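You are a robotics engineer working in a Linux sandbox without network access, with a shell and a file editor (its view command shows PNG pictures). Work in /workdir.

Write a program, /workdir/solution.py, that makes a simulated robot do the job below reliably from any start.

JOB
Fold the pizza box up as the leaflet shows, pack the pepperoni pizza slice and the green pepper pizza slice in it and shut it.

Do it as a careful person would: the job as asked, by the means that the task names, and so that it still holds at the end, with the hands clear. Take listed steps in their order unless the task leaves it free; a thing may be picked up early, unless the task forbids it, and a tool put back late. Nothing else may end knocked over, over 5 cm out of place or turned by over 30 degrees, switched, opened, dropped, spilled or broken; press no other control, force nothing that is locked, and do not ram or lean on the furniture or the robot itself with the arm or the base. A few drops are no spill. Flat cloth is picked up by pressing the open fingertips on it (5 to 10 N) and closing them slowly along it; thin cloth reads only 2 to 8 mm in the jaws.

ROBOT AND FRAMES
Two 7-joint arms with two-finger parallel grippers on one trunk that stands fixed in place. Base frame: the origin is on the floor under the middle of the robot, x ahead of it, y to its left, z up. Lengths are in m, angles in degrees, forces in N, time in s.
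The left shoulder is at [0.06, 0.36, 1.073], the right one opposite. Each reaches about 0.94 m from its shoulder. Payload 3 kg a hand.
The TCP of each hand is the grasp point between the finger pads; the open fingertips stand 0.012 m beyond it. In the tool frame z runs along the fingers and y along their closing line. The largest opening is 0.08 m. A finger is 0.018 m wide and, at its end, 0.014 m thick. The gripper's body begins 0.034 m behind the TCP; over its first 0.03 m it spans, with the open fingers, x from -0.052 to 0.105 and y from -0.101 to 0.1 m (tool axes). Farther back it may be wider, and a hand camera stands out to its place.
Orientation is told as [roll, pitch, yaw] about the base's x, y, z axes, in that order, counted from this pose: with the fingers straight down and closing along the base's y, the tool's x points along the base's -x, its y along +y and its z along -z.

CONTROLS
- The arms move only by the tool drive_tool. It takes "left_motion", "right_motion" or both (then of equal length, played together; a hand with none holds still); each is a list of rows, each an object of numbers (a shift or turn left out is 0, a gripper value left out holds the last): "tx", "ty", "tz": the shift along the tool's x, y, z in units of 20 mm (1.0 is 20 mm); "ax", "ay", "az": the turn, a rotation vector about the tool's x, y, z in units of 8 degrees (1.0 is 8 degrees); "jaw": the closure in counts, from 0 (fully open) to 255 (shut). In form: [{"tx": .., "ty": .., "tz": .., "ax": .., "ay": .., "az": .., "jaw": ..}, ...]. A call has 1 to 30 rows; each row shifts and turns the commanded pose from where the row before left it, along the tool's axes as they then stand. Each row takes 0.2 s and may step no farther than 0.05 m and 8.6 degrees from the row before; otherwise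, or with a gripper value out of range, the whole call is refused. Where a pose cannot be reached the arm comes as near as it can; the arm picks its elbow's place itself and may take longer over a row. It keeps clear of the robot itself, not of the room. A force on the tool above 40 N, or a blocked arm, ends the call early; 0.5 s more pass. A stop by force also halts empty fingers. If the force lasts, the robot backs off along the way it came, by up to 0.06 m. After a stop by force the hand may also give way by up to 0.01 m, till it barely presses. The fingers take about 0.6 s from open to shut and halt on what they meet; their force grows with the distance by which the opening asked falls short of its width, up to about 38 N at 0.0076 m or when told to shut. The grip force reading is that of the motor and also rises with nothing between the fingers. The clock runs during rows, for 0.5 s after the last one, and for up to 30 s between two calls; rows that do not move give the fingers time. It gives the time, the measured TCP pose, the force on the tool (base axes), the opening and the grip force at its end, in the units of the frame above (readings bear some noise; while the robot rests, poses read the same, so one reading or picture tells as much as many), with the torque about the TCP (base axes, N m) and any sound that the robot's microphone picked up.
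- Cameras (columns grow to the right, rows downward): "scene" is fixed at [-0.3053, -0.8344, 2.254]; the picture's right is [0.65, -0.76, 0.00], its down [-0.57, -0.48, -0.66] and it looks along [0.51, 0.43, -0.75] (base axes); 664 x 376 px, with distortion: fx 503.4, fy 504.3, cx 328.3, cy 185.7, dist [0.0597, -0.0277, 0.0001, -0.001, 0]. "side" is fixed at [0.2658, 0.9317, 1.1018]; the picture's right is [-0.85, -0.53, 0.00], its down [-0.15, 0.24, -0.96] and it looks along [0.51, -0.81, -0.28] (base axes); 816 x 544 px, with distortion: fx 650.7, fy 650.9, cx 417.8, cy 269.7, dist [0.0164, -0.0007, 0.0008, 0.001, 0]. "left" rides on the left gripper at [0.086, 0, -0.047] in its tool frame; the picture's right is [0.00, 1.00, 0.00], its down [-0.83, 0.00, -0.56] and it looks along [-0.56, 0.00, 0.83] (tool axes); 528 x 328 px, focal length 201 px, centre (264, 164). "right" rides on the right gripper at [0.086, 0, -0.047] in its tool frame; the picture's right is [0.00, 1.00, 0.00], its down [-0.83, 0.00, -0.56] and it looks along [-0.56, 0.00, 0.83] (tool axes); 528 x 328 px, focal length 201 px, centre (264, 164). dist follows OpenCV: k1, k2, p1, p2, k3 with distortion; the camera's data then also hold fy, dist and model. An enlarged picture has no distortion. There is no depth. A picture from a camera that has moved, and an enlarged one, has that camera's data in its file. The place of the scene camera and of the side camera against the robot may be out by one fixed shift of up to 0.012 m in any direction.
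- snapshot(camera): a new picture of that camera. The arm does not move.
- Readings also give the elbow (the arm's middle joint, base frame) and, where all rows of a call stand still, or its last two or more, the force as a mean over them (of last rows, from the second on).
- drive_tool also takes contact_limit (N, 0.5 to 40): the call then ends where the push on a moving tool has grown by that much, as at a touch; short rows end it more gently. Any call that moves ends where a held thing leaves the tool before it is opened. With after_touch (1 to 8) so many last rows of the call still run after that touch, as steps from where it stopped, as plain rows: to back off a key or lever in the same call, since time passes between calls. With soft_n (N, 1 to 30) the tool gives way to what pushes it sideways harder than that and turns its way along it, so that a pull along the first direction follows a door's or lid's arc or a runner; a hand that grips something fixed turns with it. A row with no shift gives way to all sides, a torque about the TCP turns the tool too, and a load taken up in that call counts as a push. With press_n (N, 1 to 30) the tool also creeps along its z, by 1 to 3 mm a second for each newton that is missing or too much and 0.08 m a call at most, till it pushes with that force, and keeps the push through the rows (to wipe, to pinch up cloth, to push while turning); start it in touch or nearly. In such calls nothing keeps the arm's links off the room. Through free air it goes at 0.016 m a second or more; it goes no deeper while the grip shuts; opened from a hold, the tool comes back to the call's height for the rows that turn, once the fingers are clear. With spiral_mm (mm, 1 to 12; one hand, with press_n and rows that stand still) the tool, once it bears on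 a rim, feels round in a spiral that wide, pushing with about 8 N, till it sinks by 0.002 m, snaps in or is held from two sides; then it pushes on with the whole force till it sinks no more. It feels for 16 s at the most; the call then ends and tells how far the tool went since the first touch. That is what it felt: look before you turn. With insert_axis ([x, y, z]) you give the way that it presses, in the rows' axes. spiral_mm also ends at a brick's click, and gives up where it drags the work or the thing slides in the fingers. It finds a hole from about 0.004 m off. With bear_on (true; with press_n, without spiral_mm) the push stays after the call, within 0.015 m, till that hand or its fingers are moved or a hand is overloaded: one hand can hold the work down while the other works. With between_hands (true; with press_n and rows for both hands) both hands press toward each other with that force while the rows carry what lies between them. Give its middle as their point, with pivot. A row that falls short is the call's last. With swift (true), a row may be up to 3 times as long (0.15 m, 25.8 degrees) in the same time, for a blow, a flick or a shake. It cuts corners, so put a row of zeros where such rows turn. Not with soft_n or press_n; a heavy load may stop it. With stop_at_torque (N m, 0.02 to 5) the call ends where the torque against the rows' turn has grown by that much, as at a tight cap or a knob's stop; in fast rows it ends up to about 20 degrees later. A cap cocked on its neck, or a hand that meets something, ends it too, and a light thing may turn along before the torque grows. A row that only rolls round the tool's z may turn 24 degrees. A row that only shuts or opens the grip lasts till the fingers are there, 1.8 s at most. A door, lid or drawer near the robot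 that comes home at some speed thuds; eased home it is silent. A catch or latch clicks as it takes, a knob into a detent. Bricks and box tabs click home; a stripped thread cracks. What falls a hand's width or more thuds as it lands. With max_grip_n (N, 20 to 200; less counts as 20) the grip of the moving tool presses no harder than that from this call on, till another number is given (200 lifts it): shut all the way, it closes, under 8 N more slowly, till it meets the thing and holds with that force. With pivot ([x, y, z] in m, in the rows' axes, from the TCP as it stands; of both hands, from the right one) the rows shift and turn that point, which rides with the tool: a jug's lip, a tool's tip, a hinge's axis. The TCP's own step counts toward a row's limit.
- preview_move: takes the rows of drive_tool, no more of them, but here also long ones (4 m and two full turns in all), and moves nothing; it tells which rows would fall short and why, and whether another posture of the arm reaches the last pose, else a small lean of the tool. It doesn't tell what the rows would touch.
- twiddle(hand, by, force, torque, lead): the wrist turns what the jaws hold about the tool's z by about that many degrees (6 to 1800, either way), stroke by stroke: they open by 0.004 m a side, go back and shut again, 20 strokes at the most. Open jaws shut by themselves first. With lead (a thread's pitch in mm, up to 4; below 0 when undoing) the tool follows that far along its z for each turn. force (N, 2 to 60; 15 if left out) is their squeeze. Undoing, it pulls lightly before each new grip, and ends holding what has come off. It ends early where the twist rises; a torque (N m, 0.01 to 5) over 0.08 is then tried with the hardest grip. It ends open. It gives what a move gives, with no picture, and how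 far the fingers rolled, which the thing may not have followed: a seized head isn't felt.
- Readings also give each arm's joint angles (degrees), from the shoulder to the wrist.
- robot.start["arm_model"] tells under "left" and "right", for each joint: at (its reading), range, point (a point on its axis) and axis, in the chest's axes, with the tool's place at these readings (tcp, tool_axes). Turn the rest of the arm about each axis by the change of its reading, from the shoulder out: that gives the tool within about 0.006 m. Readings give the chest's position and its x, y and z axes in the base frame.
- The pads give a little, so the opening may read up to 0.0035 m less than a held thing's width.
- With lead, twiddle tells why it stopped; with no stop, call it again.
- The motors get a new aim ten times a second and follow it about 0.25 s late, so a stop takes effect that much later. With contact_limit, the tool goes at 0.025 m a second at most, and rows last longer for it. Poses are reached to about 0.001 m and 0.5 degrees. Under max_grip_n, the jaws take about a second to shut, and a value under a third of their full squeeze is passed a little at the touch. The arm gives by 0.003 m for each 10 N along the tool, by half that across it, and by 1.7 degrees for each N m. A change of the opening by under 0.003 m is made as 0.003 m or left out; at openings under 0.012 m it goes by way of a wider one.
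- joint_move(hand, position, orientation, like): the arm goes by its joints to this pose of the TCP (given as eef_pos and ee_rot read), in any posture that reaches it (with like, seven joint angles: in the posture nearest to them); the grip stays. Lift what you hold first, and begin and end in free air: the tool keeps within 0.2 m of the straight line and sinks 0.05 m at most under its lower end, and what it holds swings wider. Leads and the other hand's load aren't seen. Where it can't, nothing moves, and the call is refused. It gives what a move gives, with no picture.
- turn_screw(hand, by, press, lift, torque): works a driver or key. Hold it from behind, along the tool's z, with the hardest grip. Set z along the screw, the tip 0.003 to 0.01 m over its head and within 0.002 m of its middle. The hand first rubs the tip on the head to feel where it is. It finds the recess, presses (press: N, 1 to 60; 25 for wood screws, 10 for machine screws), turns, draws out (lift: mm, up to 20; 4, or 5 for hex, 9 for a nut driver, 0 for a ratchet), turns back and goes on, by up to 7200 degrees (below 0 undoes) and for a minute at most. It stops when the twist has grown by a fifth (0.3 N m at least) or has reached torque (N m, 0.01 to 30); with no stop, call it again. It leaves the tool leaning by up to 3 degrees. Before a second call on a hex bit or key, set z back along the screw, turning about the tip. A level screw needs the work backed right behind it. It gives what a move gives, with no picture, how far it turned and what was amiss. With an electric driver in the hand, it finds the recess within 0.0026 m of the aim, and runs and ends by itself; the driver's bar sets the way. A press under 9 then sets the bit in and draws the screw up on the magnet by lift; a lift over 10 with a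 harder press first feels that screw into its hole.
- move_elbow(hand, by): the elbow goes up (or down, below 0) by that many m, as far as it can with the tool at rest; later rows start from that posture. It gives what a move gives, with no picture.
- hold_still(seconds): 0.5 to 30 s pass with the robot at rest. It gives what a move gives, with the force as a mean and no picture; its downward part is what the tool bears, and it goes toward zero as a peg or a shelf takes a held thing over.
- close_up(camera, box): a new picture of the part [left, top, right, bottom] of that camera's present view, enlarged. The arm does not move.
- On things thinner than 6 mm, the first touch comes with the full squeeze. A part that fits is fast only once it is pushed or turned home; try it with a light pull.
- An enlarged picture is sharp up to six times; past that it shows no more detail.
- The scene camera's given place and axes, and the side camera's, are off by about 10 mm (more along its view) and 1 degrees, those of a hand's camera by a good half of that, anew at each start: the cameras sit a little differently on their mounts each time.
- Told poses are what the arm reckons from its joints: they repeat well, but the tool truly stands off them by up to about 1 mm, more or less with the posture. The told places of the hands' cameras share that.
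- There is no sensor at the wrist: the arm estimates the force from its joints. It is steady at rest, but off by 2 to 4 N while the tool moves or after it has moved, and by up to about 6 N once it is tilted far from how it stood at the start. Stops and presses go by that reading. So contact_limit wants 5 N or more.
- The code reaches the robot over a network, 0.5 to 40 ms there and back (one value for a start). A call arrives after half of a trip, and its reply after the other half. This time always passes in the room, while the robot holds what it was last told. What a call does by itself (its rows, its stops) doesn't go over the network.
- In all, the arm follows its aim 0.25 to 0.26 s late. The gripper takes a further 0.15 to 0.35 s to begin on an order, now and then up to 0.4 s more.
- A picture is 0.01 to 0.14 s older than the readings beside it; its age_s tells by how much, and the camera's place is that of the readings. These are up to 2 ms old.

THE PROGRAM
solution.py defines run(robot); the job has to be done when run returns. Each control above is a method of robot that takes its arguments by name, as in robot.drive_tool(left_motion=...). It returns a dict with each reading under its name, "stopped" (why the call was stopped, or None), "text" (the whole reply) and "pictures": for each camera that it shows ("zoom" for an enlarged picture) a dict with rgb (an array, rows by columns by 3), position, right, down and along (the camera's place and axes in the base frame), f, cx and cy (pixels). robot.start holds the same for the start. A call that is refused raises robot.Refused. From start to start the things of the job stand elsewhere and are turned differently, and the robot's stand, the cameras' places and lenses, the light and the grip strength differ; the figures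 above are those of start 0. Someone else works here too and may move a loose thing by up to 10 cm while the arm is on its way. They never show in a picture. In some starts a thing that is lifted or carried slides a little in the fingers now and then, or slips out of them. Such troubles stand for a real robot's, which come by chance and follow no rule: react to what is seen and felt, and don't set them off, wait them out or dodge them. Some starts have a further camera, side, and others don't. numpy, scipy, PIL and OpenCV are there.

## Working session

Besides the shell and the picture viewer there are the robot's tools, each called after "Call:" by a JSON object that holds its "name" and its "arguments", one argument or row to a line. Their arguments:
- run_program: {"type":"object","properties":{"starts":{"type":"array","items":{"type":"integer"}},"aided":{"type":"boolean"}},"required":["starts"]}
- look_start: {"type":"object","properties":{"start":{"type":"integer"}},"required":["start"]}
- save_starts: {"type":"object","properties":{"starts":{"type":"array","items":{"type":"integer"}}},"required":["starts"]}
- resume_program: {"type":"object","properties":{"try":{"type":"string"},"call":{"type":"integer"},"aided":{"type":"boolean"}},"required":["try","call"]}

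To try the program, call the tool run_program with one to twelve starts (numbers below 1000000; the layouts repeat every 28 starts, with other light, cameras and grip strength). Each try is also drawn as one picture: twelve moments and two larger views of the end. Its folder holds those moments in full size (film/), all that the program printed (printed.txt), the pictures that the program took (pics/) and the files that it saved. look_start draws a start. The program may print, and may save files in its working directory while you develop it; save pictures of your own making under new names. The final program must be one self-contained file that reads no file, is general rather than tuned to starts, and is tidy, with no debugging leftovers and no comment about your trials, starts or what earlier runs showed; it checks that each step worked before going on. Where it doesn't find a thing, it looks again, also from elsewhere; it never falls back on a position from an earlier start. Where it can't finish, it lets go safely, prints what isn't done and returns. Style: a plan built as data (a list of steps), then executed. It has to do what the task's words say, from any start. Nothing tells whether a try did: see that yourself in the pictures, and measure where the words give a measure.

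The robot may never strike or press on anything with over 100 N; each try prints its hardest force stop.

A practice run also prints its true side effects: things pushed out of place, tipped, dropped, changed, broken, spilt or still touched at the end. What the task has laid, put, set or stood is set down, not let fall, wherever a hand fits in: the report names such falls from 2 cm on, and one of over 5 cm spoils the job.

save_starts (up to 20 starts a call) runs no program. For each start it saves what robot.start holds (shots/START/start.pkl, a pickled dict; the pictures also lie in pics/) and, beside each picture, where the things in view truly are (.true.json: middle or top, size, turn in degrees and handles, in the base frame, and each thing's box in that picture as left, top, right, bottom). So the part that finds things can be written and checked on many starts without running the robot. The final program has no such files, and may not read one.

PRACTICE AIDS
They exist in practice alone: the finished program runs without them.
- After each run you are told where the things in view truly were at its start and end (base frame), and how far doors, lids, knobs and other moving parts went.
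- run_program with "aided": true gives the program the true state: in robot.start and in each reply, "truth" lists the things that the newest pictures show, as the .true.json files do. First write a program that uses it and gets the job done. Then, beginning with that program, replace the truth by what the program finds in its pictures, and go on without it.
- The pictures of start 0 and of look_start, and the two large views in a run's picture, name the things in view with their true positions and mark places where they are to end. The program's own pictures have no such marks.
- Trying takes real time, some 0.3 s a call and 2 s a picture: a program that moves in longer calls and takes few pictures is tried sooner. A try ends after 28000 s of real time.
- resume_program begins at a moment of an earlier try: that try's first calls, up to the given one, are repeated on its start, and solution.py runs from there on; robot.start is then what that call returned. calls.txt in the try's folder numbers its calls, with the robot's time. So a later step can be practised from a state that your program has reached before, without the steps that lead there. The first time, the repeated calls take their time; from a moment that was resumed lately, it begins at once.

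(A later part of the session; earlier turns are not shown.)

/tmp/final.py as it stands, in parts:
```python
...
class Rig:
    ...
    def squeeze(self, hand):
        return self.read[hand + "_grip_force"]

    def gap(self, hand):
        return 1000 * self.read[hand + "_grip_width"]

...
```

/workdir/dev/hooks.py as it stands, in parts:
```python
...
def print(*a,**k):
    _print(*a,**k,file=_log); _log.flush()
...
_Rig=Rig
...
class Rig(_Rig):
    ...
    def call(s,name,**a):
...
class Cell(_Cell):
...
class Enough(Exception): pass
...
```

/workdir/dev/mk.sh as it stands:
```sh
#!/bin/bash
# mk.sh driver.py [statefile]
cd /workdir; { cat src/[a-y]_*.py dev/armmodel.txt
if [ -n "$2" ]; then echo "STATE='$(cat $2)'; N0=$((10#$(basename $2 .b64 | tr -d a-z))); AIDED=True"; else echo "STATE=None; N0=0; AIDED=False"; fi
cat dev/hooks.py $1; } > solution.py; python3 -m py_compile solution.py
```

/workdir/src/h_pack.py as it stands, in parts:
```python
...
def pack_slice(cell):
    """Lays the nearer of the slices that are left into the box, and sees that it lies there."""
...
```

View /workdir/runs/103_start1018/film.png

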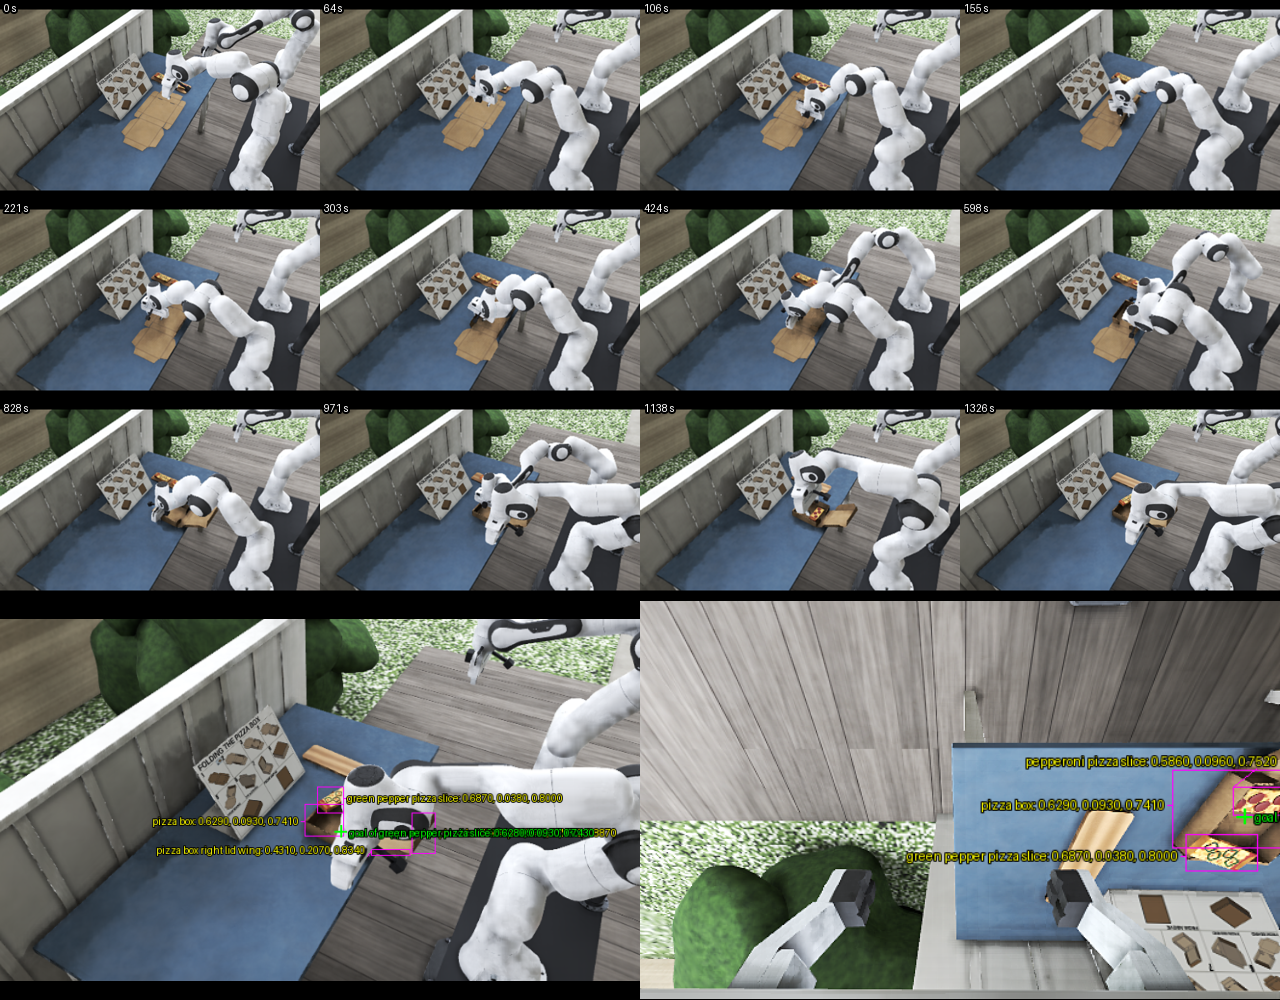

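```bash
cd /workdir; cat dev/tile.py; ls runs/103_start1018/pics/*.png | sed 's/.*\///' | tr '\n' ' ' | cut -c600-1700; grep -n snapshot runs/103_start1018/calls.txt | awk -F: '{print $2}' | awk '{printf $1" "}'
```

```text
import sys
from PIL import Image
# tile.py cols width files...
cols=int(sys.argv[1]); w=int(sys.argv[2]); fs=sys.argv[3:]
ims=[Image.open(f).convert('RGB') for f in fs]
ims=[i.resize((w,int(i.size[1]*w/i.size[0])),Image.LANCZOS) for i in ims]
h=max(i.size[1] for i in ims); rows=(len(ims)+cols-1)//cols
W=Image.new('RGB',(w*cols,h*rows))
from PIL import ImageDraw
d=ImageDraw.Draw(W)
for k,i in enumerate(ims):
    W.paste(i,(w*(k%cols),h*(k//cols))); d.text((w*(k%cols)+2,h*(k//cols)+2),fs[k].split('/')[-1][:-4],fill=(255,255,0))
W.save('/workdir/dev/a.png')
png 404_right.png 408_right.png 429_right.png 435_left.png 456_left.png 463_right.png 467_right.png 481_right.png 482_right.png 486_right.png 491_right.png 513_right.png 517_right.png 531_right.png 532_right.png 540_left.png 544_right.png 548_right.png 571_left.png 574_left.png 575_right.png 577_left.png 580_left.png 581_right.png 583_left.png 586_left.png 587_right.png 591_left.png 599_left.png 602_left.png 603_right.png 605_left.png 608_left.png 609_right.png 611_left.png 614_left.png 615_right.png 619_left.png 627_left.png 630_left.png 631_right.png 633_left.png 636_left.png 637_right.png 639_left.png 642_left.png 643_right.png 647_left.png 655_left.png 658_left.png 659_right.png 661_left.png 664_left.png 665_right.png 667_left.png 670_left.png 671_right.png 674_left.png 683_left.png 686_left.png 687_right.png 689_left.png 692_left.png 693_right.png 695_left.png 698_left.png 699_right.png 702_left.png 
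3 4 7 8 11 13 15 17 19 21 42 66 88 91 103 106 127 151 173 175 178 180 182 184 187 199 202 210 216 227 229 237 244 255 259 301 305 319 323 342 346 358 362 382 388 408 414 418 432 433 437 441 463 467 480 481 489 493 497 519 522 523 525 528 529 531 534 535 538 546 549 550 552 555 556 558 561 562 565 573 576 577 579 582 583 585 588 589 592 600 603 604 606 609 610 612 615 616 619 627 630 631 633 636 637 639 642 643 646 
```

```bash
cd /workdir; P=runs/103_start1018/pics; python3 dev/tile.py 3 440 $P/{486,491,513,517,531,532,544,548}_right.png $P/571_left.png $P/574_left.png $P/575_right.png $P/577_left.png
```

```text
(no output)
```

View /workdir/dev/a.png

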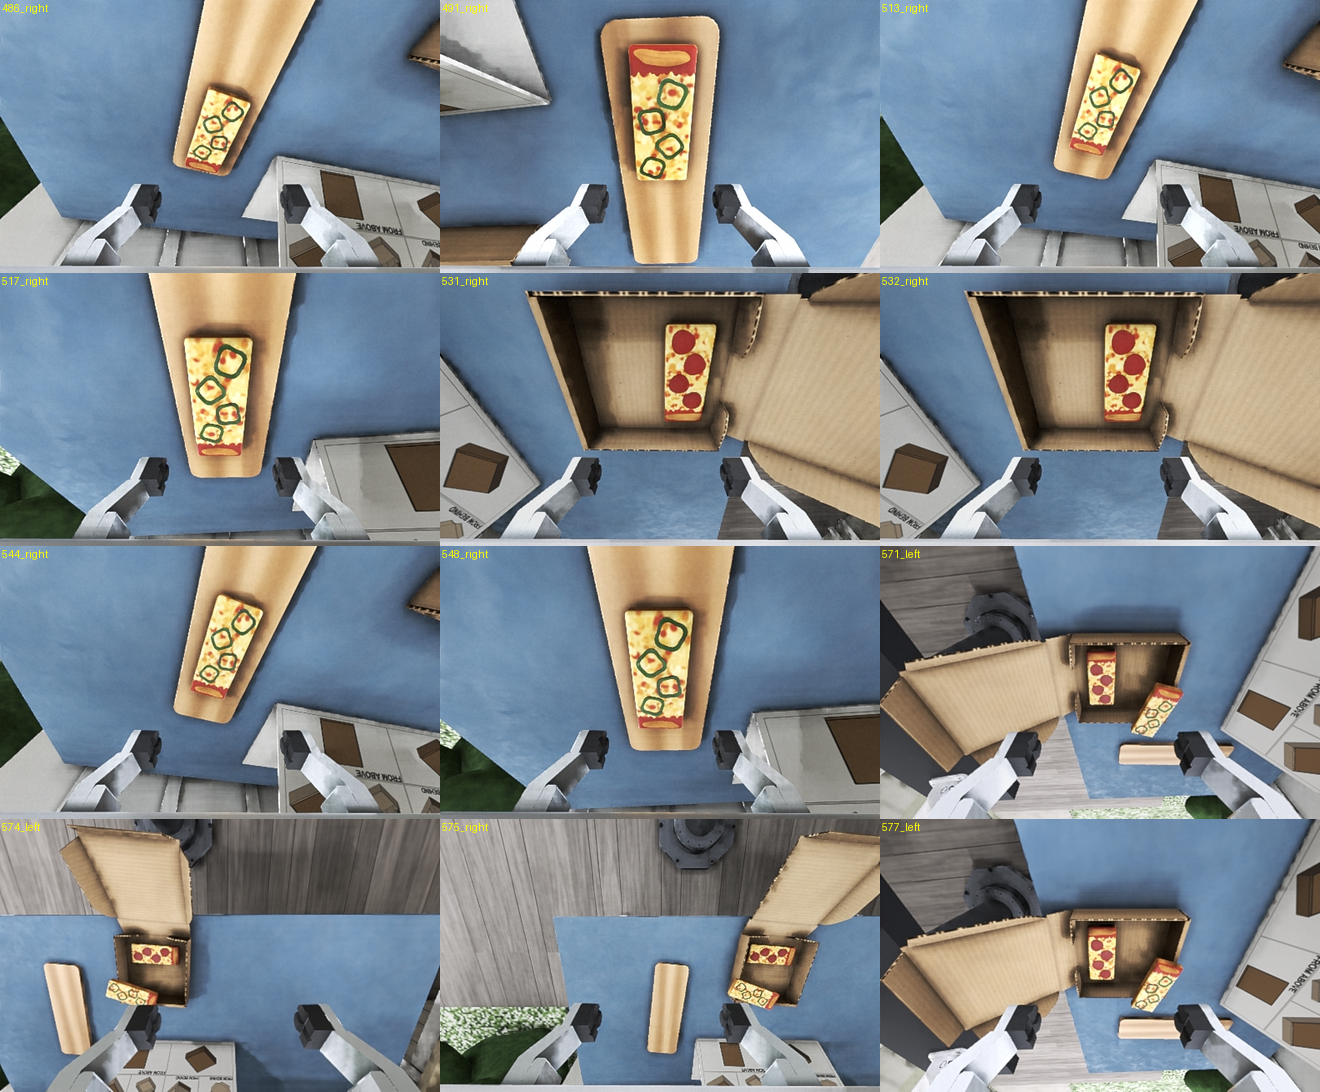

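```bash
cd /workdir; cat > dev/x91.py <<'E'
_begin=begin
def begin(cell,step):
    global VERBOSE
    VERBOSE='pack' in step.words
    _begin(cell,step)
    if 'swing' in step.words: raise Enough()
_jaws=Rig.jaws
def jaws(s,hand,gap,rows=3):
    _jaws(s,hand,gap,rows)
    if VERBOSE: print('   jaws',s.n,gap,'-> %.2f %.2f'%(s.gap(hand),s.squeeze(hand)))
Rig.jaws=jaws
E
dev/mk.sh dev/x91.py; grep -h -B1 -A3 "clasp" runs/09[0-4]*/log.txt | head -40
```

```text
(no output)
```

Call:
{"name": "run_program", "arguments": {
  "starts": [1018],
  "aided": true
}}

```text
start 1018: the program ran to its end; ended at 1018 s after 525 calls; force stops 1, the hardest at 40 N; side effects: none; picture: runs/104_start1018/film.png
truly, at the start (base frame, m): pizza box middle [0.714, 0.094, 0.741], turned 1.0 degrees; pepperoni pizza slice middle [0.701, -0.192, 0.761], turned -93.0 degrees; pizza box inside top [0.714, 0.095, 0.743], turned 1.0 degrees; green pepper pizza slice middle [0.86, -0.208, 0.761], turned -98.0 degrees; pizza box left back ear middle [0.597, 0.213, 0.741], turned to 0.0 degrees (shut 90.0, open 0.0); pizza box left side middle [0.598, 0.093, 0.741], turned to 0.0 degrees (shut 90.0, open 0.0); pizza box back wall middle [0.713, 0.215, 0.741], turned to -0.0 degrees (shut 90.0, open 0.0); pizza box left lid wing middle [0.606, 0.332, 0.741], turned to 0.0 degrees (shut 90.0, open 0.0); pizza box lid middle [0.712, 0.33, 0.741], turned to 0.0 degrees (shut 90.0, open 0.0); pizza box left front ear middle [0.599, -0.03, 0.741], turned to -0.0 degrees (shut 90.0, open 0.0); pizza box front wall middle [0.715, -0.027, 0.741], turned to -0.0 degrees (shut 90.0, open 0.0); pizza box right back ear middle [0.828, 0.215, 0.741], turned to 0.0 degrees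 (shut 90.0, open 0.0); pizza box right side middle [0.829, 0.095, 0.741], turned to 0.0 degrees (shut 90.0, open 0.0); pizza box wall top middle [0.715, -0.054, 0.741], turned to -0.0 degrees (shut 90.0, open 0.0); pizza box inner wall middle [0.715, -0.081, 0.741], turned to 0.0 degrees (shut 90.0, open 0.0); serving board middle [0.78, -0.2, 0.746], turned -96.0 degrees
truly, at the end (base frame, m): pizza box middle [0.629, 0.091, 0.741], turned 86.0 degrees; pepperoni pizza slice middle [0.585, 0.094, 0.752], turned -4.0 degrees; pizza box inside top [0.627, 0.092, 0.743], turned 86.0 degrees; green pepper pizza slice middle [0.661, 0.088, 0.752], turned -4.0 degrees; pizza box wall top middle [0.722, 0.085, 0.79], turned to 78.5 degrees (shut 90.0, open 0.0); pizza box left side middle [0.622, 0.0, 0.766], turned to 89.7 degrees (shut 90.0, open 0.0); pizza box right side middle [0.635, 0.183, 0.766], turned to 90.0 degrees (shut 90.0, open 0.0); pizza box inner wall middle [0.718, 0.085, 0.767], turned to 100.5 degrees (shut 90.0, open 0.0); pizza box front wall middle [0.725, 0.085, 0.766], turned to 89.5 degrees (shut 90.0, open 0.0); pizza box left back ear middle [0.529, 0.034, 0.766], turned to 85.1 degrees (shut 90.0, open 0.0); pizza box right back ear middle [0.538, 0.163, 0.765], turned to 85.4 degrees (shut 90.0, open 0.0); pizza box left front ear middle [0.717, 0.023, 0.766], turned to 89.6 degrees (shut 90.0, open 0.0); pizza box back wall middle [0.513, 0.1, 0.755], turned to 35.0 degrees (shut 90.0, open 0.0); pizza box right front ear middle [0.726, 0.147, 0.766], turned to 89.6 degrees (shut 90.0, open 0.0); pizza box lid middle [0.417, 0.106, 0.82], turned to -1.6 degrees (shut 90.0, open 0.0); pizza box left lid wing middle [0.416, 0.009, 0.835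], turned to 57.5 degrees (shut 90.0, open 0.0)
truly, parts that move: pizza box left back ear turns from 90 (shut) to 0 (open) degrees: 0 at the start, -4.9 to 143.8 on the way, 85.1 at the end; pizza box left side turns from 90 (shut) to 0 (open) degrees: 0 at the start, 0 to 137.3 on the way, 89.7 at the end; pizza box back wall turns from 90 (shut) to 0 (open) degrees: -0 at the start, -0.5 to 90.5 on the way, 35 at the end; pizza box left lid wing turns from 90 (shut) to 0 (open) degrees: 0 at the start, 0 to 99.2 on the way, 57.5 at the end; pizza box lid turns from 90 (shut) to 0 (open) degrees: 0 at the start, -1.8 to 3.5 on the way, -1.6 at the end; pizza box left front ear turns from 90 (shut) to 0 (open) degrees: -0 at the start, -5 to 148 on the way, 89.6 at the end; pizza box front wall turns from 90 (shut) to 0 (open) degrees: -0 at the start, -0.1 to 90.7 on the way, 89.5 at the end; pizza box right back ear turns from 90 (shut) to 0 (open) degrees: 0 at the start, -8 to 143 on the way, 85.4 at the end
```

```bash
cd /workdir; grep -v "^JOINT\|^LOOK\|^MERIT" runs/104_start1018/log.txt | cut -c1-200 | tail -72
```

```text
STATE 91 fold up one side
STATE 93 fold up the other side
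SLIDE [759.8  94.6  -0.9] -> [600.  120.   -0.9] [600.  120.   -0.5] [610.  130.   -0.5] left -1 -90
STATE 178 gauge the right camera
CAL 189 right [ -0.3   2.3 -13.7  -0.3  -0.2  -0.2] err [-1.5  1.   0.1]
STATE 189 fold in the back ears
SLIDE [571.1 131.8  -0. ] -> [630. 120.  -0.] [630.  120.   -0.5] [610.  130.   -0.5] left -1 -90
STATE 235 fold in the front ears
STATE 263 roll the front wall over the ears and lock it
SOUND 296 heard: click, click
STATE 309 raise the back wall and the lid
STATE 327 bend the lid's flap
STATE 350 bend the lid's right wing
SLIDE [610.5 135.3   0.4] -> [630.  120.    0.4] [630. 120.  85.] [630.  90.  85.] left -1 -90
STATE 394 bend the lid's left wing
STATE 420 pack one slice
SLICE pepperoni [ 700.9 -191.1  766. ] -93.00000000000001 0.85 err [-0.9 -0.1  5.   0. ]
SLICE pepperoni [ 700.9 -192.   766. ] -93.00000000000001 0.81 err [ 0.1 -0.1  5.   0. ]
   jaws 435 62 -> 62.00 0.10
   jaws 436 58 -> 58.10 0.10
   jaws 437 54.7 -> 55.00 0.10
STOP 438 drive_tool stopped in row 4 (right hand): the held thing left the tool; [(array([ 0.,  0., -1.]), 51.5)]
   jaws 440 51.3 -> 51.50 0.70
  440 clasp r [-278.9  -91.2   14.1] e [-0.2 -0.   0.6] F [ 1. -0.  1.] w 51.5 1 
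  441 carried r [-0.4 44.1 23.4] e [-0.4 -0.9 -0.3] F [ 1.  1. -2.] w 51.3 1 
  442 down r [-0.2 44.6  7.6] e [-0.2 -0.4 -1.1] F [ 1.  1. -3.] w 51.5 1 
   jaws 443 60 -> 60.50 0.00
SLICE pepperoni [583.   95.7 757. ] -2.9999999999999973 0.84 err [-2.1  1.5  5.   1. ]
PLACED [0.6 1.  0.9]
STATE 447 pack the other slice
SLICE green pepper [ 860.6 -206.8  766. ] -97.50000000000001 0.68 err [-1.3  0.5  5.   0.5]
FETCH {'yaw': np.float64(-90.0), 'along': np.float64(-25.0), 'lean': np.float64(10.0), 'tilt': 0, 'name': None, 'rest': None} 40.19324120425449 [ 807.1 -208.   766. ] 37.20846506866951
SLICE green pepper [ 857.2 -206.4  766. ] -97.50000000000001 0.66 err [-1.2 -3.   5.   0.5]
   jaws 460 62 -> 62.00 0.10
   jaws 461 58 -> 58.10 0.00
   jaws 462 54.7 -> 55.00 0.40
STOP 463 drive_tool stopped in row 4 (right hand): the held thing left the tool; [(array([0., 1., 1.]), 44.7)]
   jaws 465 51.3 -> 51.50 0.80
  465 clasp r [-280.7 -225.4   16.7] e [0.2 0.1 0.5] F [ 2. -1.  1.] w 51.5 1 
  466 down r [-285.5 -175.6   17.5] e [-0.1 -0.1 -0.1] F [ 1. -1. -2.] w 51.5 2 
   jaws 467 60 -> 59.60 0.10
SLICE green pepper [ 811.2 -206.9  766. ] -97.50000000000001 0.68 err [-2.1 -0.1  5.  -0.5]
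SLICE green pepper [ 811.1 -207.9  766. ] -97.50000000000001 0.66 err [-1.1 -0.1  5.  -0.5]
   jaws 481 62 -> 61.60 0.10
   jaws 482 58 -> 57.60 0.10
   jaws 483 54.7 -> 54.60 0.10
STOP 484 drive_tool stopped in row 4 (right hand): the held thing left the tool; [(array([-2.,  1.,  1.]), 44.7)]
   jaws 486 51.3 -> 51.70 1.40
  486 clasp r [-286.8 -205.3   13.9] e [ 0.3 -0.3 -0.5] F [ 0.  1. -2.] w 51.7 1 
  487 carried r [  0.3 -30.9  23.9] e [0.3 0.1 0.2] F [-0.  0. -2.] w 51.0 0 
  487 down r [  0.3 -30.9  23.9] e [0.3 0.1 0.2] F [-0.  0. -2.] w 51.0 0 
   jaws 488 60 -> 60.10 0.00
SLICE green pepper [632.2 106.5 757. ] 28.5 0.29 err [-285.  -108.5   -4.   109.5]
PLACED [14.6 26.3 32.4]
Could not pack the other slice: the green pepper slice does not lie in its place in the box.
STATE 498 pack the other slice
STATE 500 pack the other slice
SLICE green pepper [ 783.6 -155.9  766. ] -81.0 0.67 err [-2.1 -0.1  5.   0. ]
SLICE green pepper [ 784.7 -156.7  766. ] -81.0 0.66 err [-1.1  0.9  5.   0. ]
   jaws 513 62 -> 62.00 0.20
   jaws 514 58 -> 58.10 0.00
   jaws 515 54.7 -> 55.00 0.10
STOP 516 drive_tool stopped in row 4 (right hand): the held thing left the tool; [(array([-1., -0., -2.]), 51.3)]
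   jaws 518 51.3 -> 51.50 1.40
  518 clasp r [-236.2 -172.1   13.5] e [ 0.6 -0.1  0.2] F [-1.  1. -2.] w 51.5 1 
  519 carried r [ -0.1 -31.6  23.5] e [-0.1 -0.5 -0.2] F [ 0.  1. -0.] w 52.4 3 
  520 down r [  0.2 -31.5   8.6] e [ 0.2 -0.5 -0.1] F [ 2.  2. -1.] w 52.4 3 
   jaws 521 60 -> 60.50 0.00
SLICE green pepper [659.2  89.5 757. ] -2.9999999999999973 0.70 err [-1.9  1.4  5.   1. ]
PLACED [0.3 2.  0.9]
STATE 525 swing the lid over with its wings inside
ENOUGH
```

```bash
cd /workdir; python3 - <<'E'
import glob,re
for d in sorted(glob.glob('runs/09[567]_*')+glob.glob('runs/101_*')):
    on=False; out=[]
    for l in open(d+'/log.txt'):
        if l.startswith('STATE'): on='pack' in l
        if on and l.startswith('STOP'):
            m=re.search(r'STOP (\d+).*row (\d+).*\), ([\d.]+)\)\]',l); out.append('%s r%s w%s%s'%(*m.groups(),'' if 'held' in l else ' F'))
        if on and l.startswith('Could'): out.append('FAIL')
    print(d[5:],out)
E
sed -n '436,441p;460,466p' runs/104_start1018/calls.txt
```

```text
095_start1 ['409 r1 w51.5', '434 r21 w51.1', '437 r3 w51.1']
095_start12 ['439 r4 w50.7']
095_start14 ['403 r4 w51.2', '429 r4 w51.8']
095_start15 ['440 r8 w52.0']
095_start17 ['440 r4 w51.2']
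095_start18 ['436 r4 w51.1', '461 r4 w51.1']
095_start2 ['438 r4 w50.0', '463 r4 w51.4']
095_start20 ['438 r4 w50.6']
095_start22 ['491 r4 w51.2']
095_start6 ['435 r4 w51.2', '460 r4 w51.5']
095_start8 ['463 r4 w50.4']
095_start9 ['450 r4 w51.3']
096_start28 ['492 r4 w51.2', '517 r4 w51.4']
096_start31 ['440 r4 w50.8']
096_start32 ['452 r4 w51.2', '477 r4 w50.2', '498 r4 w51.5']
096_start33 ['452 r7 w51.3']
096_start37 ['537 r4 w51.5', '562 r4 w51.2']
096_start39 ['FAIL', 'FAIL', 'FAIL', 'FAIL']
096_start40 []
096_start44 ['515 r4 w51.4']
096_start52 ['485 r8 w51.7', '509 r4 w51.3']
096_start53 ['453 r4 w51.0']
096_start54 []
096_start55 []
097_start56 ['459 r4 w51.4']
097_start61 ['483 r20 w51.5', '507 r4 w51.4']
097_start63 ['447 r4 w51.2', '450 r3 w47.9', '475 r4 w51.2']
097_start65 []
097_start67 ['478 r4 w51.2']
097_start68 []
097_start70 ['405 r4 w50.2', '430 r3 w50.6']
097_start72 ['435 r4 w51.7']
097_start75 ['483 r4 w50.4', '504 r4 w51.1']
097_start77 ['415 r4 w51.3', '436 r4 w51.3', '461 r3 w61.2', '482 r4 w51.3']
097_start80 ['419 r22 w51.4', '444 r17 w51.6 F', 'FAIL', '488 r4 w51.3', '491 r4 w48.1']
097_start82 ['415 r4 w51.2', '440 r4 w51.2']
101_start29 []
101_start30 ['439 r4 w51.9']
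101_start34 ['421 r4 w51.2', '446 r4 w51.6']
101_start35 ['435 r4 w51.2', '460 r4 w51.2', '481 r4 w51.2']
101_start36 []
101_start38 []
101_start41 ['404 r19 w51.4', '428 r4 w50.3', '449 r4 w51.0']
101_start42 ['399 r4 w51.3', '425 r4 w51.3', '446 r1 w51.5']
101_start43 ['442 r4 w51.4']
101_start45 ['440 r4 w50.8']
101_start61 ['487 r4 w44.5']
101_start80 ['399 r4 w51.4']
436 891.2 s drive_tool
437 892.5 s drive_tool
438 894.1 s drive_tool
439 894.9 s drive_tool
440 895.6 s drive_tool
441 900.7 s drive_tool
460 925.9 s drive_tool
461 927.2 s drive_tool
462 928.5 s drive_tool
463 929.7 s drive_tool
464 930.4 s drive_tool
465 931.1 s drive_tool
466 933.0 s drive_tool
```

```bash
cd /workdir; grep -h "Could not\|While" runs/09[5-9]*/log.txt runs/10[0-1]*/log.txt | cut -c1-110 | sort | uniq -c | sort -rn; python3 - <<'E'
import glob,re
for d in sorted(glob.glob('runs/09[567]_*')+glob.glob('runs/101_*')):
    last={}; st=''
    for l in open(d+'/log.txt'):
        if l.startswith('STATE'): st=l.strip()
        if l.startswith('LOOK'):
            mv=float(re.search(r'moved ([\d.]+)',l).group(1))
            if mv>32: print(d[5:],st,l[:70].strip())
E
```

```text
      8 Could not bend the lid's left wing: a pose was out of reach.
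      4 Could not shut the lid with its flap inside: the box is not where it was.
      4 Could not pack the other slice: a pose was out of reach.
      4 Could not fold up one side: stopped in row 1 (left hand): the force on the tool passed its limit at 40 N (the 
      2 While backing off: a pose was out of reach.
      2 Could not fold up the other side: stopped in row 3 (left hand): the force on the tool passed its limit at 40 N
      2 Could not fold in the back ears: the box is not where it was.
      1 Could not raise the back wall and the lid: stopped in row 26 (left hand): the held thing left the tool; the co
      1 Could not pack the other slice: stopped in row 17 (right hand): the force on the tool passed its limit at 47 N
      1 Could not fold up the other side: stopped in row 6 (left hand): the force on the tool passed its limit at 40 N
      1 Could not fold up one side: the box is not where it was.
      1 Could not fold up one side: stopped in row 4 (left hand): the force on the tool passed its limit at 40 N (the 
095_start12 STATE 91 fold up one side LOOK 93 l [776. 168.  -1.] moved 38.7 err [-0.1  1.1 -0. ] [214   0] L
095_start18 STATE 293 raise the back wall and the lid LOOK 295 l [644. 276.  -2.] moved 89.0 err [ 1.1 -1.  -0.2] [132   0]
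095_start9 STATE 19 fold up one side LOOK 88 l [692. 172. -17.] moved 33.1 err [-1.6  0.3 -0.2] [122   0] L
097_start75 STATE 91 fold up one side LOOK 93 l [743. 227.  -4.] moved 39.8 err [0.4 0.9 0.2] [229   0] Lbea
097_start80 STATE 453 pack the other slice LOOK 455 l [598.  12. 126.] moved 181.4 err [0.8 0.8 0.1] [122   0] bw
101_start29 STATE 91 fold up one side LOOK 93 l [702.  85.  -2.] moved 39.6 err [0.7 0.9 0.1] [228   0] Lbea
```

```bash
cd /workdir; cat > dev/x92.py <<'E'
_jaws=Rig.jaws
def jaws(s,hand,gap,rows=3):
    if gap>52: return _jaws(s,hand,gap,rows)
    t0=s.read['clock']
    r=s.call('drive_tool',right_motion=[dict(tx=0.004,jaw=255*(1-gap/80))])
    print(r['text'][:300].replace('\n',' | '))
    for k in range(14):
        print('%.2f'%(s.read['clock']-t0),'%.1f %.1f'%(s.gap(hand),s.squeeze(hand)),end='; ')
        time.sleep(0.08); s.call('snapshot',camera='right')
    print()
    raise Enough()
Rig.jaws=jaws
def run(robot):
    cell=Cell(robot)
    try: pack_slice(cell)
    except Enough: pass
    rig=cell.rig
    for g in (58,54.7): _jaws(rig,'right',g,4)
    r=rig.call('drive_tool',right_motion=[dict(jaw=255*(1-51.3/80))]*4); print(r['text'].replace('\n',' | ')[:1500])
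    for k in range(8):
        print('%.2f'%(rig.read['clock']),'%.1f %.1f'%(rig.gap('right'),rig.squeeze('right')),end='; ')
        time.sleep(0.08); rig.call('snapshot',camera='right')
E
dev/mk.sh dev/x92.py runs/104_start1018/state420.b64
```

```text
(no output)
```

Call:
{"name": "resume_program", "arguments": {
  "try": "104_start1018",
  "call": 420,
  "aided": true
}}

```text
start 1018: the program ran to its end; ended at 899 s after 43 calls; force stops 1, the hardest at 40 N; side effects: pepperoni slice is still touched; picture: runs/105_start1018/film.png
truly, at the start (base frame, m): pizza box middle [0.714, 0.094, 0.741], turned 1.0 degrees; pepperoni pizza slice middle [0.701, -0.192, 0.761], turned -93.0 degrees; pizza box inside top [0.714, 0.095, 0.743], turned 1.0 degrees; green pepper pizza slice middle [0.86, -0.208, 0.761], turned -98.0 degrees; pizza box left back ear middle [0.597, 0.213, 0.741], turned to 0.0 degrees (shut 90.0, open 0.0); pizza box left side middle [0.598, 0.093, 0.741], turned to 0.0 degrees (shut 90.0, open 0.0); pizza box back wall middle [0.713, 0.215, 0.741], turned to -0.0 degrees (shut 90.0, open 0.0); pizza box left lid wing middle [0.606, 0.332, 0.741], turned to 0.0 degrees (shut 90.0, open 0.0); pizza box lid middle [0.712, 0.33, 0.741], turned to 0.0 degrees (shut 90.0, open 0.0); pizza box left front ear middle [0.599, -0.03, 0.741], turned to -0.0 degrees (shut 90.0, open 0.0); pizza box front wall middle [0.715, -0.027, 0.741], turned to -0.0 degrees (shut 90.0, open 0.0); pizza box right back ear middle [0.828, 0.215, 0.741], turned to 0.0 degrees (shut 90.0, open 0.0); pizza box right side middle [0.829, 0.095, 0.741], turned to 0.0 degrees (shut 90.0, open 0.0); pizza box wall top middle [0.715,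 -0.054, 0.741], turned to -0.0 degrees (shut 90.0, open 0.0); pizza box inner wall middle [0.715, -0.081, 0.741], turned to 0.0 degrees (shut 90.0, open 0.0); serving board middle [0.78, -0.2, 0.746], turned -96.0 degrees
truly, at the end (base frame, m): pizza box middle [0.629, 0.091, 0.741], turned 86.0 degrees; pepperoni pizza slice middle [0.7, -0.192, 0.761], turned -93.0 degrees; pizza box inside top [0.627, 0.092, 0.743], turned 86.0 degrees; green pepper pizza slice middle [0.86, -0.208, 0.761], turned -98.0 degrees; serving board middle [0.78, -0.2, 0.746], turned -96.0 degrees; pizza box left side middle [0.622, 0.0, 0.766], turned to 89.7 degrees (shut 90.0, open 0.0); pizza box left front ear middle [0.717, 0.023, 0.766], turned to 89.6 degrees (shut 90.0, open 0.0); pizza box inner wall middle [0.718, 0.085, 0.767], turned to 100.5 degrees (shut 90.0, open 0.0); pizza box front wall middle [0.725, 0.085, 0.766], turned to 89.5 degrees (shut 90.0, open 0.0); pizza box wall top middle [0.722, 0.085, 0.79], turned to 78.5 degrees (shut 90.0, open 0.0); pizza box left back ear middle [0.529, 0.034, 0.766], turned to 85.1 degrees (shut 90.0, open 0.0); pizza box right front ear middle [0.726, 0.147, 0.766], turned to 89.6 degrees (shut 90.0, open 0.0); pizza box back wall middle [0.513, 0.1, 0.755], turned to 35.0 degrees (shut 90.0, open 0.0); pizza box left lid wing middle [0.416, 0.009, 0.835], turned to 57.5 degrees (shut 90.0, open 0.0); pizza box right side middle [0.635, 0.183, 0.766], turned to 90.0 degrees (shut 90.0, open 0.0); pizza box right back ear middle [0.538, 0.163, 0.765], turned to 85.4 degrees (shut 90.0, open 0.0)
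truly, parts that move: pizza box left back ear turns from 90 (shut) to 0 (open) degrees: 0 at the start, -4.9 to 143.8 on the way, 85.1 at the end; pizza box left side turns from 90 (shut) to 0 (open) degrees: 0 at the start, 0 to 137.3 on the way, 89.7 at the end; pizza box back wall turns from 90 (shut) to 0 (open) degrees: -0 at the start, -0.5 to 90.5 on the way, 35 at the end; pizza box left lid wing turns from 90 (shut) to 0 (open) degrees: 0 at the start, 0 to 99.2 on the way, 57.5 at the end; pizza box lid turns from 90 (shut) to 0 (open) degrees: 0 at the start, -1.8 to 3.5 on the way, -1.6 at the end; pizza box left front ear turns from 90 (shut) to 0 (open) degrees: -0 at the start, -5 to 148 on the way, 89.6 at the end; pizza box front wall turns from 90 (shut) to 0 (open) degrees: -0 at the start, -0.1 to 90.7 on the way, 89.5 at the end; pizza box right back ear turns from 90 (shut) to 0 (open) degrees: 0 at the start, -8 to 143 on the way, 85.4 at the end
```

```bash
cd /workdir; cat runs/105_start1018/log.txt | cut -c1-1500
```

```text
SLICE pepperoni [ 700.9 -191.1  766. ] -93.00000000000001 0.85 err [-0.9 -0.1  5.   0. ]
SLICE pepperoni [ 700.9 -192.   766. ] -93.00000000000001 0.81 err [ 0.1 -0.1  5.   0. ]
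clock: 892.5 | left_eef_pos: [0.4001, 0.5002, 1.1003] | left_ee_rot: [0.1, 0.0, 0.0] | left_wrist_force: [1.6, 2.3, 2.0] | left_torque: [-0.23, -0.02, -0.05] | left_grip_width: 0.0796 | left_grip_force: 0.1 | left_joint angles: [-0.9, -35.5, -18.8, 146.4, -11.8, 68.0, -12.0] | left_elbow: [-0.0602, 0.3851, 1.3759] | 
1.20 52.1 2.4; 1.20 52.1 2.4; 1.20 52.1 2.4; 1.20 52.1 2.4; 1.20 52.1 2.4; 1.20 52.1 2.4; 1.20 52.1 2.4; 1.20 52.1 2.4; 1.20 52.1 2.4; 1.20 52.1 2.4; 1.20 52.1 2.4; 1.20 52.1 2.4; 1.20 52.1 2.4; 1.20 52.1 2.4; 
clock: 898.3 | left_eef_pos: [0.4001, 0.5002, 1.1003] | left_ee_rot: [0.1, 0.0, 0.0] | left_wrist_force: [1.7, 2.1, 2.0] | left_mean force: [1.64, 2.3, 1.95] | left_torque: [-0.22, 0.0, -0.05] | left_grip_width: 0.0796 | left_grip_force: 0.0 | left_joint angles: [-0.9, -35.5, -18.8, 146.4, -11.8, 68.0, -12.0] | left_elbow: [-0.0602, 0.3851, 1.3759] | right_eef_pos: [0.7014, -0.1917, 0.7659] | right_ee_rot: [0.0, -0.1, -2.9] | right_wrist_force: [0.8, 1.2, -1.5] | right_mean force: [0.84, 1.32, -1.62] | right_torque: [0.01, -0.09, -0.02] | right_grip_width: 0.0524 | right_grip_force: 2.8 | right_joint angles: [-3.6, 47.9, 19.7, 97.9, -23.9, 38.2, 32.0] | right_elbow: [0.3479, -0.3498, 1.2271] | right joints allow a turn about the tool's z of: [130.0, -260.0] | chest position: [-0.0, -0.0001, 1.0731] | chest axes: [[1.0, 0.0, 0.0], [0.0, 1.0, 0.0], [0.0, 0.0, 1.0]] | stops so far: 1, the hardest at 40 N
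898.30 52.4 2.8; 898.30 52.4 2.8; 898.30 52.4 2.8; 898.30 52.4 2.8; 898.30 52.4 2.8; 898.30 52.4 2.8; 898.30 52.4 2.8; 898.30 52.4 2.8; 
```

```bash
cd /workdir; cat > dev/x92.py <<'E'
_jaws=Rig.jaws
def jaws(s,hand,gap,rows=3):
    if gap>52: return _jaws(s,hand,gap,rows)
    raise Enough()
Rig.jaws=jaws
def run(robot):
    cell=Cell(robot)
    try: pack_slice(cell)
    except Enough: pass
    rig=cell.rig
    def go(g,n):
        t=rig.read['clock']
        r=_Rig.call(rig,'drive_tool',right_motion=[dict(jaw=255*(1-g/80))]*n)
        return '%s%.1f/%.1f(%.1fs)'%('STOP'+r['stopped'][14:17] if r['stopped'] else '',rig.gap('right'),rig.squeeze('right'),rig.read['clock']-t)
    def still():
        _Rig.call(rig,'hold_still',seconds=0.5); return '%.1f/%.1f'%(rig.gap('right'),rig.squeeze('right'))
    for n in (4,1,2,8):
        for k in range(7):
            print(n,go(58,3),go(54.7,3),'|',go(51.3,n),still(),still())
E
dev/mk.sh dev/x92.py runs/104_start1018/state420.b64
```

```text
(no output)
```

Call:
{"name": "resume_program", "arguments": {
  "try": "104_start1018",
  "call": 420,
  "aided": true
}}

```text
start 1018: the program ran to its end; ended at 1057 s after 157 calls; force stops 0; side effects: pepperoni slice is still touched; picture: runs/106_start1018/film.png
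truly, at the start (base frame, m): pizza box middle [0.714, 0.094, 0.741], turned 1.0 degrees; pepperoni pizza slice middle [0.701, -0.192, 0.761], turned -93.0 degrees; pizza box inside top [0.714, 0.095, 0.743], turned 1.0 degrees; green pepper pizza slice middle [0.86, -0.208, 0.761], turned -98.0 degrees; pizza box left back ear middle [0.597, 0.213, 0.741], turned to 0.0 degrees (shut 90.0, open 0.0); pizza box left side middle [0.598, 0.093, 0.741], turned to 0.0 degrees (shut 90.0, open 0.0); pizza box back wall middle [0.713, 0.215, 0.741], turned to -0.0 degrees (shut 90.0, open 0.0); pizza box left lid wing middle [0.606, 0.332, 0.741], turned to 0.0 degrees (shut 90.0, open 0.0); pizza box lid middle [0.712, 0.33, 0.741], turned to 0.0 degrees (shut 90.0, open 0.0); pizza box left front ear middle [0.599, -0.03, 0.741], turned to -0.0 degrees (shut 90.0, open 0.0); pizza box front wall middle [0.715, -0.027, 0.741], turned to -0.0 degrees (shut 90.0, open 0.0); pizza box right back ear middle [0.828, 0.215, 0.741], turned to 0.0 degrees (shut 90.0, open 0.0); pizza box right side middle [0.829, 0.095, 0.741], turned to 0.0 degrees (shut 90.0, open 0.0); pizza box wall top middle [0.715, -0.054, 0.741], turned to -0.0 degrees (shut 90.0, open 0.0); pizza box inner wall middle [0.715, -0.081, 0.741], turned to 0.0 degrees (shut 90.0, open 0.0); serving board middle [0.78, -0.2, 0.746], turned -96.0 degrees
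truly, at the end (base frame, m): pizza box middle [0.629, 0.091, 0.741], turned 86.0 degrees; pepperoni pizza slice middle [0.7, -0.191, 0.761], turned -93.0 degrees; pizza box inside top [0.627, 0.092, 0.743], turned 86.0 degrees; green pepper pizza slice middle [0.86, -0.208, 0.761], turned -98.0 degrees; serving board middle [0.78, -0.2, 0.746], turned -96.0 degrees; pizza box left side middle [0.622, 0.0, 0.766], turned to 89.7 degrees (shut 90.0, open 0.0); pizza box inner wall middle [0.718, 0.085, 0.767], turned to 100.5 degrees (shut 90.0, open 0.0); pizza box front wall middle [0.725, 0.085, 0.766], turned to 89.5 degrees (shut 90.0, open 0.0); pizza box wall top middle [0.722, 0.085, 0.79], turned to 78.5 degrees (shut 90.0, open 0.0); pizza box left back ear middle [0.529, 0.034, 0.766], turned to 85.1 degrees (shut 90.0, open 0.0); pizza box back wall middle [0.513, 0.1, 0.755], turned to 35.0 degrees (shut 90.0, open 0.0); pizza box left lid wing middle [0.416, 0.009, 0.835], turned to 57.5 degrees (shut 90.0, open 0.0); pizza box right side middle [0.635, 0.183, 0.766], turned to 90.0 degrees (shut 90.0, open 0.0); pizza box right back ear middle [0.538, 0.163, 0.765], turned to 85.4 degrees (shut 90.0, open 0.0); pizza box right lid wing middle [0.43, 0.203, 0.835], turned to 57.5 degrees (shut 90.0, open 0.0); pizza box lid middle [0.417, 0.106, 0.82], turned to -1.6 degrees (shut 90.0, open 0.0)
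truly, parts that move: pizza box left back ear turns from 90 (shut) to 0 (open) degrees: 0 at the start, 0 to 85.1 on the way, 85.1 at the end; pizza box left side turns from 90 (shut) to 0 (open) degrees: 0 at the start, 0 to 89.7 on the way, 89.7 at the end; pizza box back wall turns from 90 (shut) to 0 (open) degrees: -0 at the start, -0 to 35 on the way, 35 at the end; pizza box left lid wing turns from 90 (shut) to 0 (open) degrees: 0 at the start, 0 to 57.5 on the way, 57.5 at the end; pizza box lid turns from 90 (shut) to 0 (open) degrees: 0 at the start, -1.6 to 0 on the way, -1.6 at the end; pizza box left front ear turns from 90 (shut) to 0 (open) degrees: -0 at the start, -0 to -0 on the way, -0 at the end; pizza box front wall turns from 90 (shut) to 0 (open) degrees: -0 at the start, -0 to 89.5 on the way, 89.5 at the end; pizza box right back ear turns from 90 (shut) to 0 (open) degrees: 0 at the start, 0 to 85.4 on the way, 85.4 at the end
```

```bash
cd /workdir; cat $(ls -d runs/* | tail -1)/log.txt | cut -c1-300
```

```text
SLICE pepperoni [ 700.9 -191.1  766. ] -93.00000000000001 0.85 err [-0.9 -0.1  5.   0. ]
SLICE pepperoni [ 700.9 -192.   766. ] -93.00000000000001 0.81 err [ 0.1 -0.1  5.   0. ]
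4 58.1/0.0(1.1s) 55.0/0.0(1.1s) | 51.9/2.5(1.4s) 52.1/2.7 52.1/2.5
4 58.1/0.1(1.3s) 55.0/0.1(1.1s) | 51.7/4.2(1.3s) 51.7/3.2 51.5/2.9
4 58.5/0.0(1.3s) 54.6/0.0(1.1s) | STOP 4 51.5/2.9(1.6s) 51.7/2.8 51.7/3.1
4 58.5/0.0(1.3s) 54.6/0.1(1.1s) | 51.5/3.6(1.4s) 51.3/3.2 51.3/3.3
4 58.3/0.1(1.3s) 54.1/0.0(1.1s) | STOP 4 44.4/5.0(1.1s) 52.4/2.9 44.4/7.3
4 58.3/0.1(1.1s) 54.1/0.1(1.1s) | 51.5/3.3(1.4s) 51.7/3.3 51.7/3.3
4 58.5/0.2(1.5s) 54.6/0.1(1.1s) | STOP 4 51.0/3.1(1.4s) 51.3/3.2 51.3/3.0
1 58.3/0.1(1.3s) 54.3/0.0(1.2s) | STOP 1 51.7/24.1(1.0s) 51.7/1.7 52.4/3.1
1 58.3/0.1(1.5s) 54.3/0.1(1.1s) | 51.5/2.8(1.3s) 51.5/2.7 51.5/2.9
1 58.5/0.1(1.5s) 54.6/0.0(1.1s) | STOP 1 44.4/7.0(1.1s) 52.1/3.1 52.1/3.2
1 58.3/0.0(1.5s) 55.2/0.1(1.1s) | STOP 1 44.4/7.4(1.1s) 51.7/6.4 51.3/2.4
1 58.3/0.2(1.5s) 55.2/0.1(1.1s) | STOP 1 44.7/7.6(1.1s) 52.1/3.0 51.9/2.7
1 58.1/0.0(1.4s) 55.0/0.1(1.1s) | 52.4/2.5(1.2s) 52.4/3.0 52.4/3.1
1 58.3/0.0(1.5s) 54.3/0.0(1.2s) | 51.5/2.7(1.2s) 51.7/2.6 51.7/3.8
2 57.6/0.0(1.5s) 54.8/0.1(1.2s) | 51.7/3.6(0.9s) 51.7/3.2 51.5/2.8
2 57.4/0.1(1.3s) 54.6/0.0(1.2s) | 51.5/2.9(1.4s) 51.7/3.2 51.7/3.3
2 57.6/0.1(1.5s) 54.6/0.1(1.1s) | STOP 2 50.6/3.3(1.1s) 50.6/3.2 50.6/3.2
2 58.3/0.0(1.3s) 54.3/0.1(1.1s) | STOP 2 51.5/2.9(1.3s) 51.5/3.2 51.7/3.3
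2 57.4/0.0(1.3s) 54.6/0.1(1.1s) | 51.0/2.5(0.9s) 51.3/3.2 51.3/3.1
2 58.3/0.0(1.3s) 54.3/0.1(1.1s) | 51.5/0.0(1.4s) 57.2/3.5 46.6/12.2
2 57.9/0.2(1.4s) 54.8/0.0(1.1s) | 51.5/1.5(1.4s) 51.5/1.7 51.7/2.3
8 57.6/0.1(1.6s) 54.8/0.1(1.1s) | 51.0/2.6(2.1s) 51.0/2.7 50.8/2.1
8 57.9/0.0(1.3s) 55.0/0.1(1.2s) | 51.7/2.5(2.1s) 51.7/2.4 51.7/2.6
8 57.9/0.0(1.3s) 54.8/0.1(1.2s) | STOP 4 50.6/3.2(0.9s) 50.4/2.6 50.8/3.8
8 57.9/0.1(1.5s) 54.8/0.1(1.1s) | 52.1/3.3(2.1s) 52.4/2.8 52.1/3.6
8 58.3/0.1(1.5s) 54.3/0.1(1.1s) | STOP 5 44.4/6.6(1.1s) 51.7/0.2 51.0/2.1
8 58.3/0.0(1.5s) 54.3/0.0(1.1s) | 51.9/2.1(2.1s) 51.9/2.2 51.9/2.2
8 57.9/0.1(1.4s) 55.0/0.0(1.1s) | 51.9/2.5(2.1s) 51.7/2.3 51.7/1.7
```

```bash
cd /workdir; cat > dev/x92.py <<'E'
_jaws=Rig.jaws
def jaws(s,hand,gap,rows=3):
    if gap>52: return _jaws(s,hand,gap,rows)
    raise Enough()
Rig.jaws=jaws
def run(robot):
    cell=Cell(robot)
    try: pack_slice(cell)
    except Enough: pass
    rig=cell.rig
    def rd(r): return '%s%.1f/%.1f'%('S'+r['stopped'][15:17].strip()+':' if r['stopped'] else '',rig.gap('right'),rig.squeeze('right'))
    def go(g,n): return rd(_Rig.call(rig,'drive_tool',right_motion=[dict(jaw=255*(1-g/80))]*n))
    def det(): return rd(_Rig.call(rig,'drive_tool',right_motion=[dict(tx=0.005*(-1)**k) for k in range(4)]))
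    for g in (53.2,52.6,52.0,51.3,50.5):
        for k in range(10):
            go(g+7,3); a=go(g+3.5,3)
            print(g,a,'|',go(g,4),'|',det(),det(),det())
E
dev/mk.sh dev/x92.py runs/104_start1018/state420.b64
```

```text
(no output)
```

Call:
{"name": "resume_program", "arguments": {
  "try": "104_start1018",
  "call": 420
}}

```text
start 1018: the program ran to its end; ended at 1294 s after 317 calls; force stops 0; side effects: pepperoni slice is still touched; picture: runs/107_start1018/film.png
truly, at the start (base frame, m): pizza box middle [0.714, 0.094, 0.741], turned 1.0 degrees; pepperoni pizza slice middle [0.701, -0.192, 0.761], turned -93.0 degrees; pizza box inside top [0.714, 0.095, 0.743], turned 1.0 degrees; green pepper pizza slice middle [0.86, -0.208, 0.761], turned -98.0 degrees; pizza box left back ear middle [0.597, 0.213, 0.741], turned to 0.0 degrees (shut 90.0, open 0.0); pizza box left side middle [0.598, 0.093, 0.741], turned to 0.0 degrees (shut 90.0, open 0.0); pizza box back wall middle [0.713, 0.215, 0.741], turned to -0.0 degrees (shut 90.0, open 0.0); pizza box left lid wing middle [0.606, 0.332, 0.741], turned to 0.0 degrees (shut 90.0, open 0.0); pizza box lid middle [0.712, 0.33, 0.741], turned to 0.0 degrees (shut 90.0, open 0.0); pizza box left front ear middle [0.599, -0.03, 0.741], turned to -0.0 degrees (shut 90.0, open 0.0); pizza box front wall middle [0.715, -0.027, 0.741], turned to -0.0 degrees (shut 90.0, open 0.0); pizza box right back ear middle [0.828, 0.215, 0.741], turned to 0.0 degrees (shut 90.0, open 0.0); pizza box right side middle [0.829, 0.095, 0.741], turned to 0.0 degrees (shut 90.0, open 0.0); pizza box wall top middle [0.715, -0.054, 0.741], turned to -0.0 degrees (shut 90.0, open 0.0);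 pizza box inner wall middle [0.715, -0.081, 0.741], turned to 0.0 degrees (shut 90.0, open 0.0); serving board middle [0.78, -0.2, 0.746], turned -96.0 degrees
truly, at the end (base frame, m): pizza box middle [0.629, 0.091, 0.741], turned 86.0 degrees; pepperoni pizza slice middle [0.7, -0.19, 0.761], turned -93.0 degrees; pizza box inside top [0.627, 0.092, 0.743], turned 86.0 degrees; green pepper pizza slice middle [0.86, -0.208, 0.761], turned -98.0 degrees; serving board middle [0.78, -0.2, 0.746], turned -96.0 degrees; pizza box left side middle [0.622, 0.0, 0.766], turned to 89.7 degrees (shut 90.0, open 0.0); pizza box inner wall middle [0.718, 0.085, 0.767], turned to 100.5 degrees (shut 90.0, open 0.0); pizza box front wall middle [0.725, 0.085, 0.766], turned to 89.5 degrees (shut 90.0, open 0.0); pizza box wall top middle [0.722, 0.085, 0.79], turned to 78.5 degrees (shut 90.0, open 0.0); pizza box left back ear middle [0.529, 0.034, 0.766], turned to 85.1 degrees (shut 90.0, open 0.0); pizza box back wall middle [0.513, 0.1, 0.755], turned to 35.0 degrees (shut 90.0, open 0.0); pizza box left lid wing middle [0.416, 0.009, 0.835], turned to 57.5 degrees (shut 90.0, open 0.0); pizza box right side middle [0.635, 0.183, 0.766], turned to 90.0 degrees (shut 90.0, open 0.0); pizza box right back ear middle [0.538, 0.163, 0.765], turned to 85.4 degrees (shut 90.0, open 0.0); pizza box right lid wing middle [0.43, 0.203, 0.835], turned to 57.5 degrees (shut 90.0, open 0.0); pizza box lid middle [0.417, 0.106, 0.82], turned to -1.6 degrees (shut 90.0, open 0.0)
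truly, parts that move: pizza box left back ear turns from 90 (shut) to 0 (open) degrees: 0 at the start, 0 to 85.1 on the way, 85.1 at the end; pizza box left side turns from 90 (shut) to 0 (open) degrees: 0 at the start, 0 to 89.7 on the way, 89.7 at the end; pizza box back wall turns from 90 (shut) to 0 (open) degrees: -0 at the start, -0 to 35 on the way, 35 at the end; pizza box left lid wing turns from 90 (shut) to 0 (open) degrees: 0 at the start, 0 to 57.5 on the way, 57.5 at the end; pizza box lid turns from 90 (shut) to 0 (open) degrees: 0 at the start, -1.6 to 0 on the way, -1.6 at the end; pizza box left front ear turns from 90 (shut) to 0 (open) degrees: -0 at the start, -0 to -0 on the way, -0 at the end; pizza box front wall turns from 90 (shut) to 0 (open) degrees: -0 at the start, -0 to 89.5 on the way, 89.5 at the end; pizza box right back ear turns from 90 (shut) to 0 (open) degrees: 0 at the start, 0 to 85.4 on the way, 85.4 at the end
```

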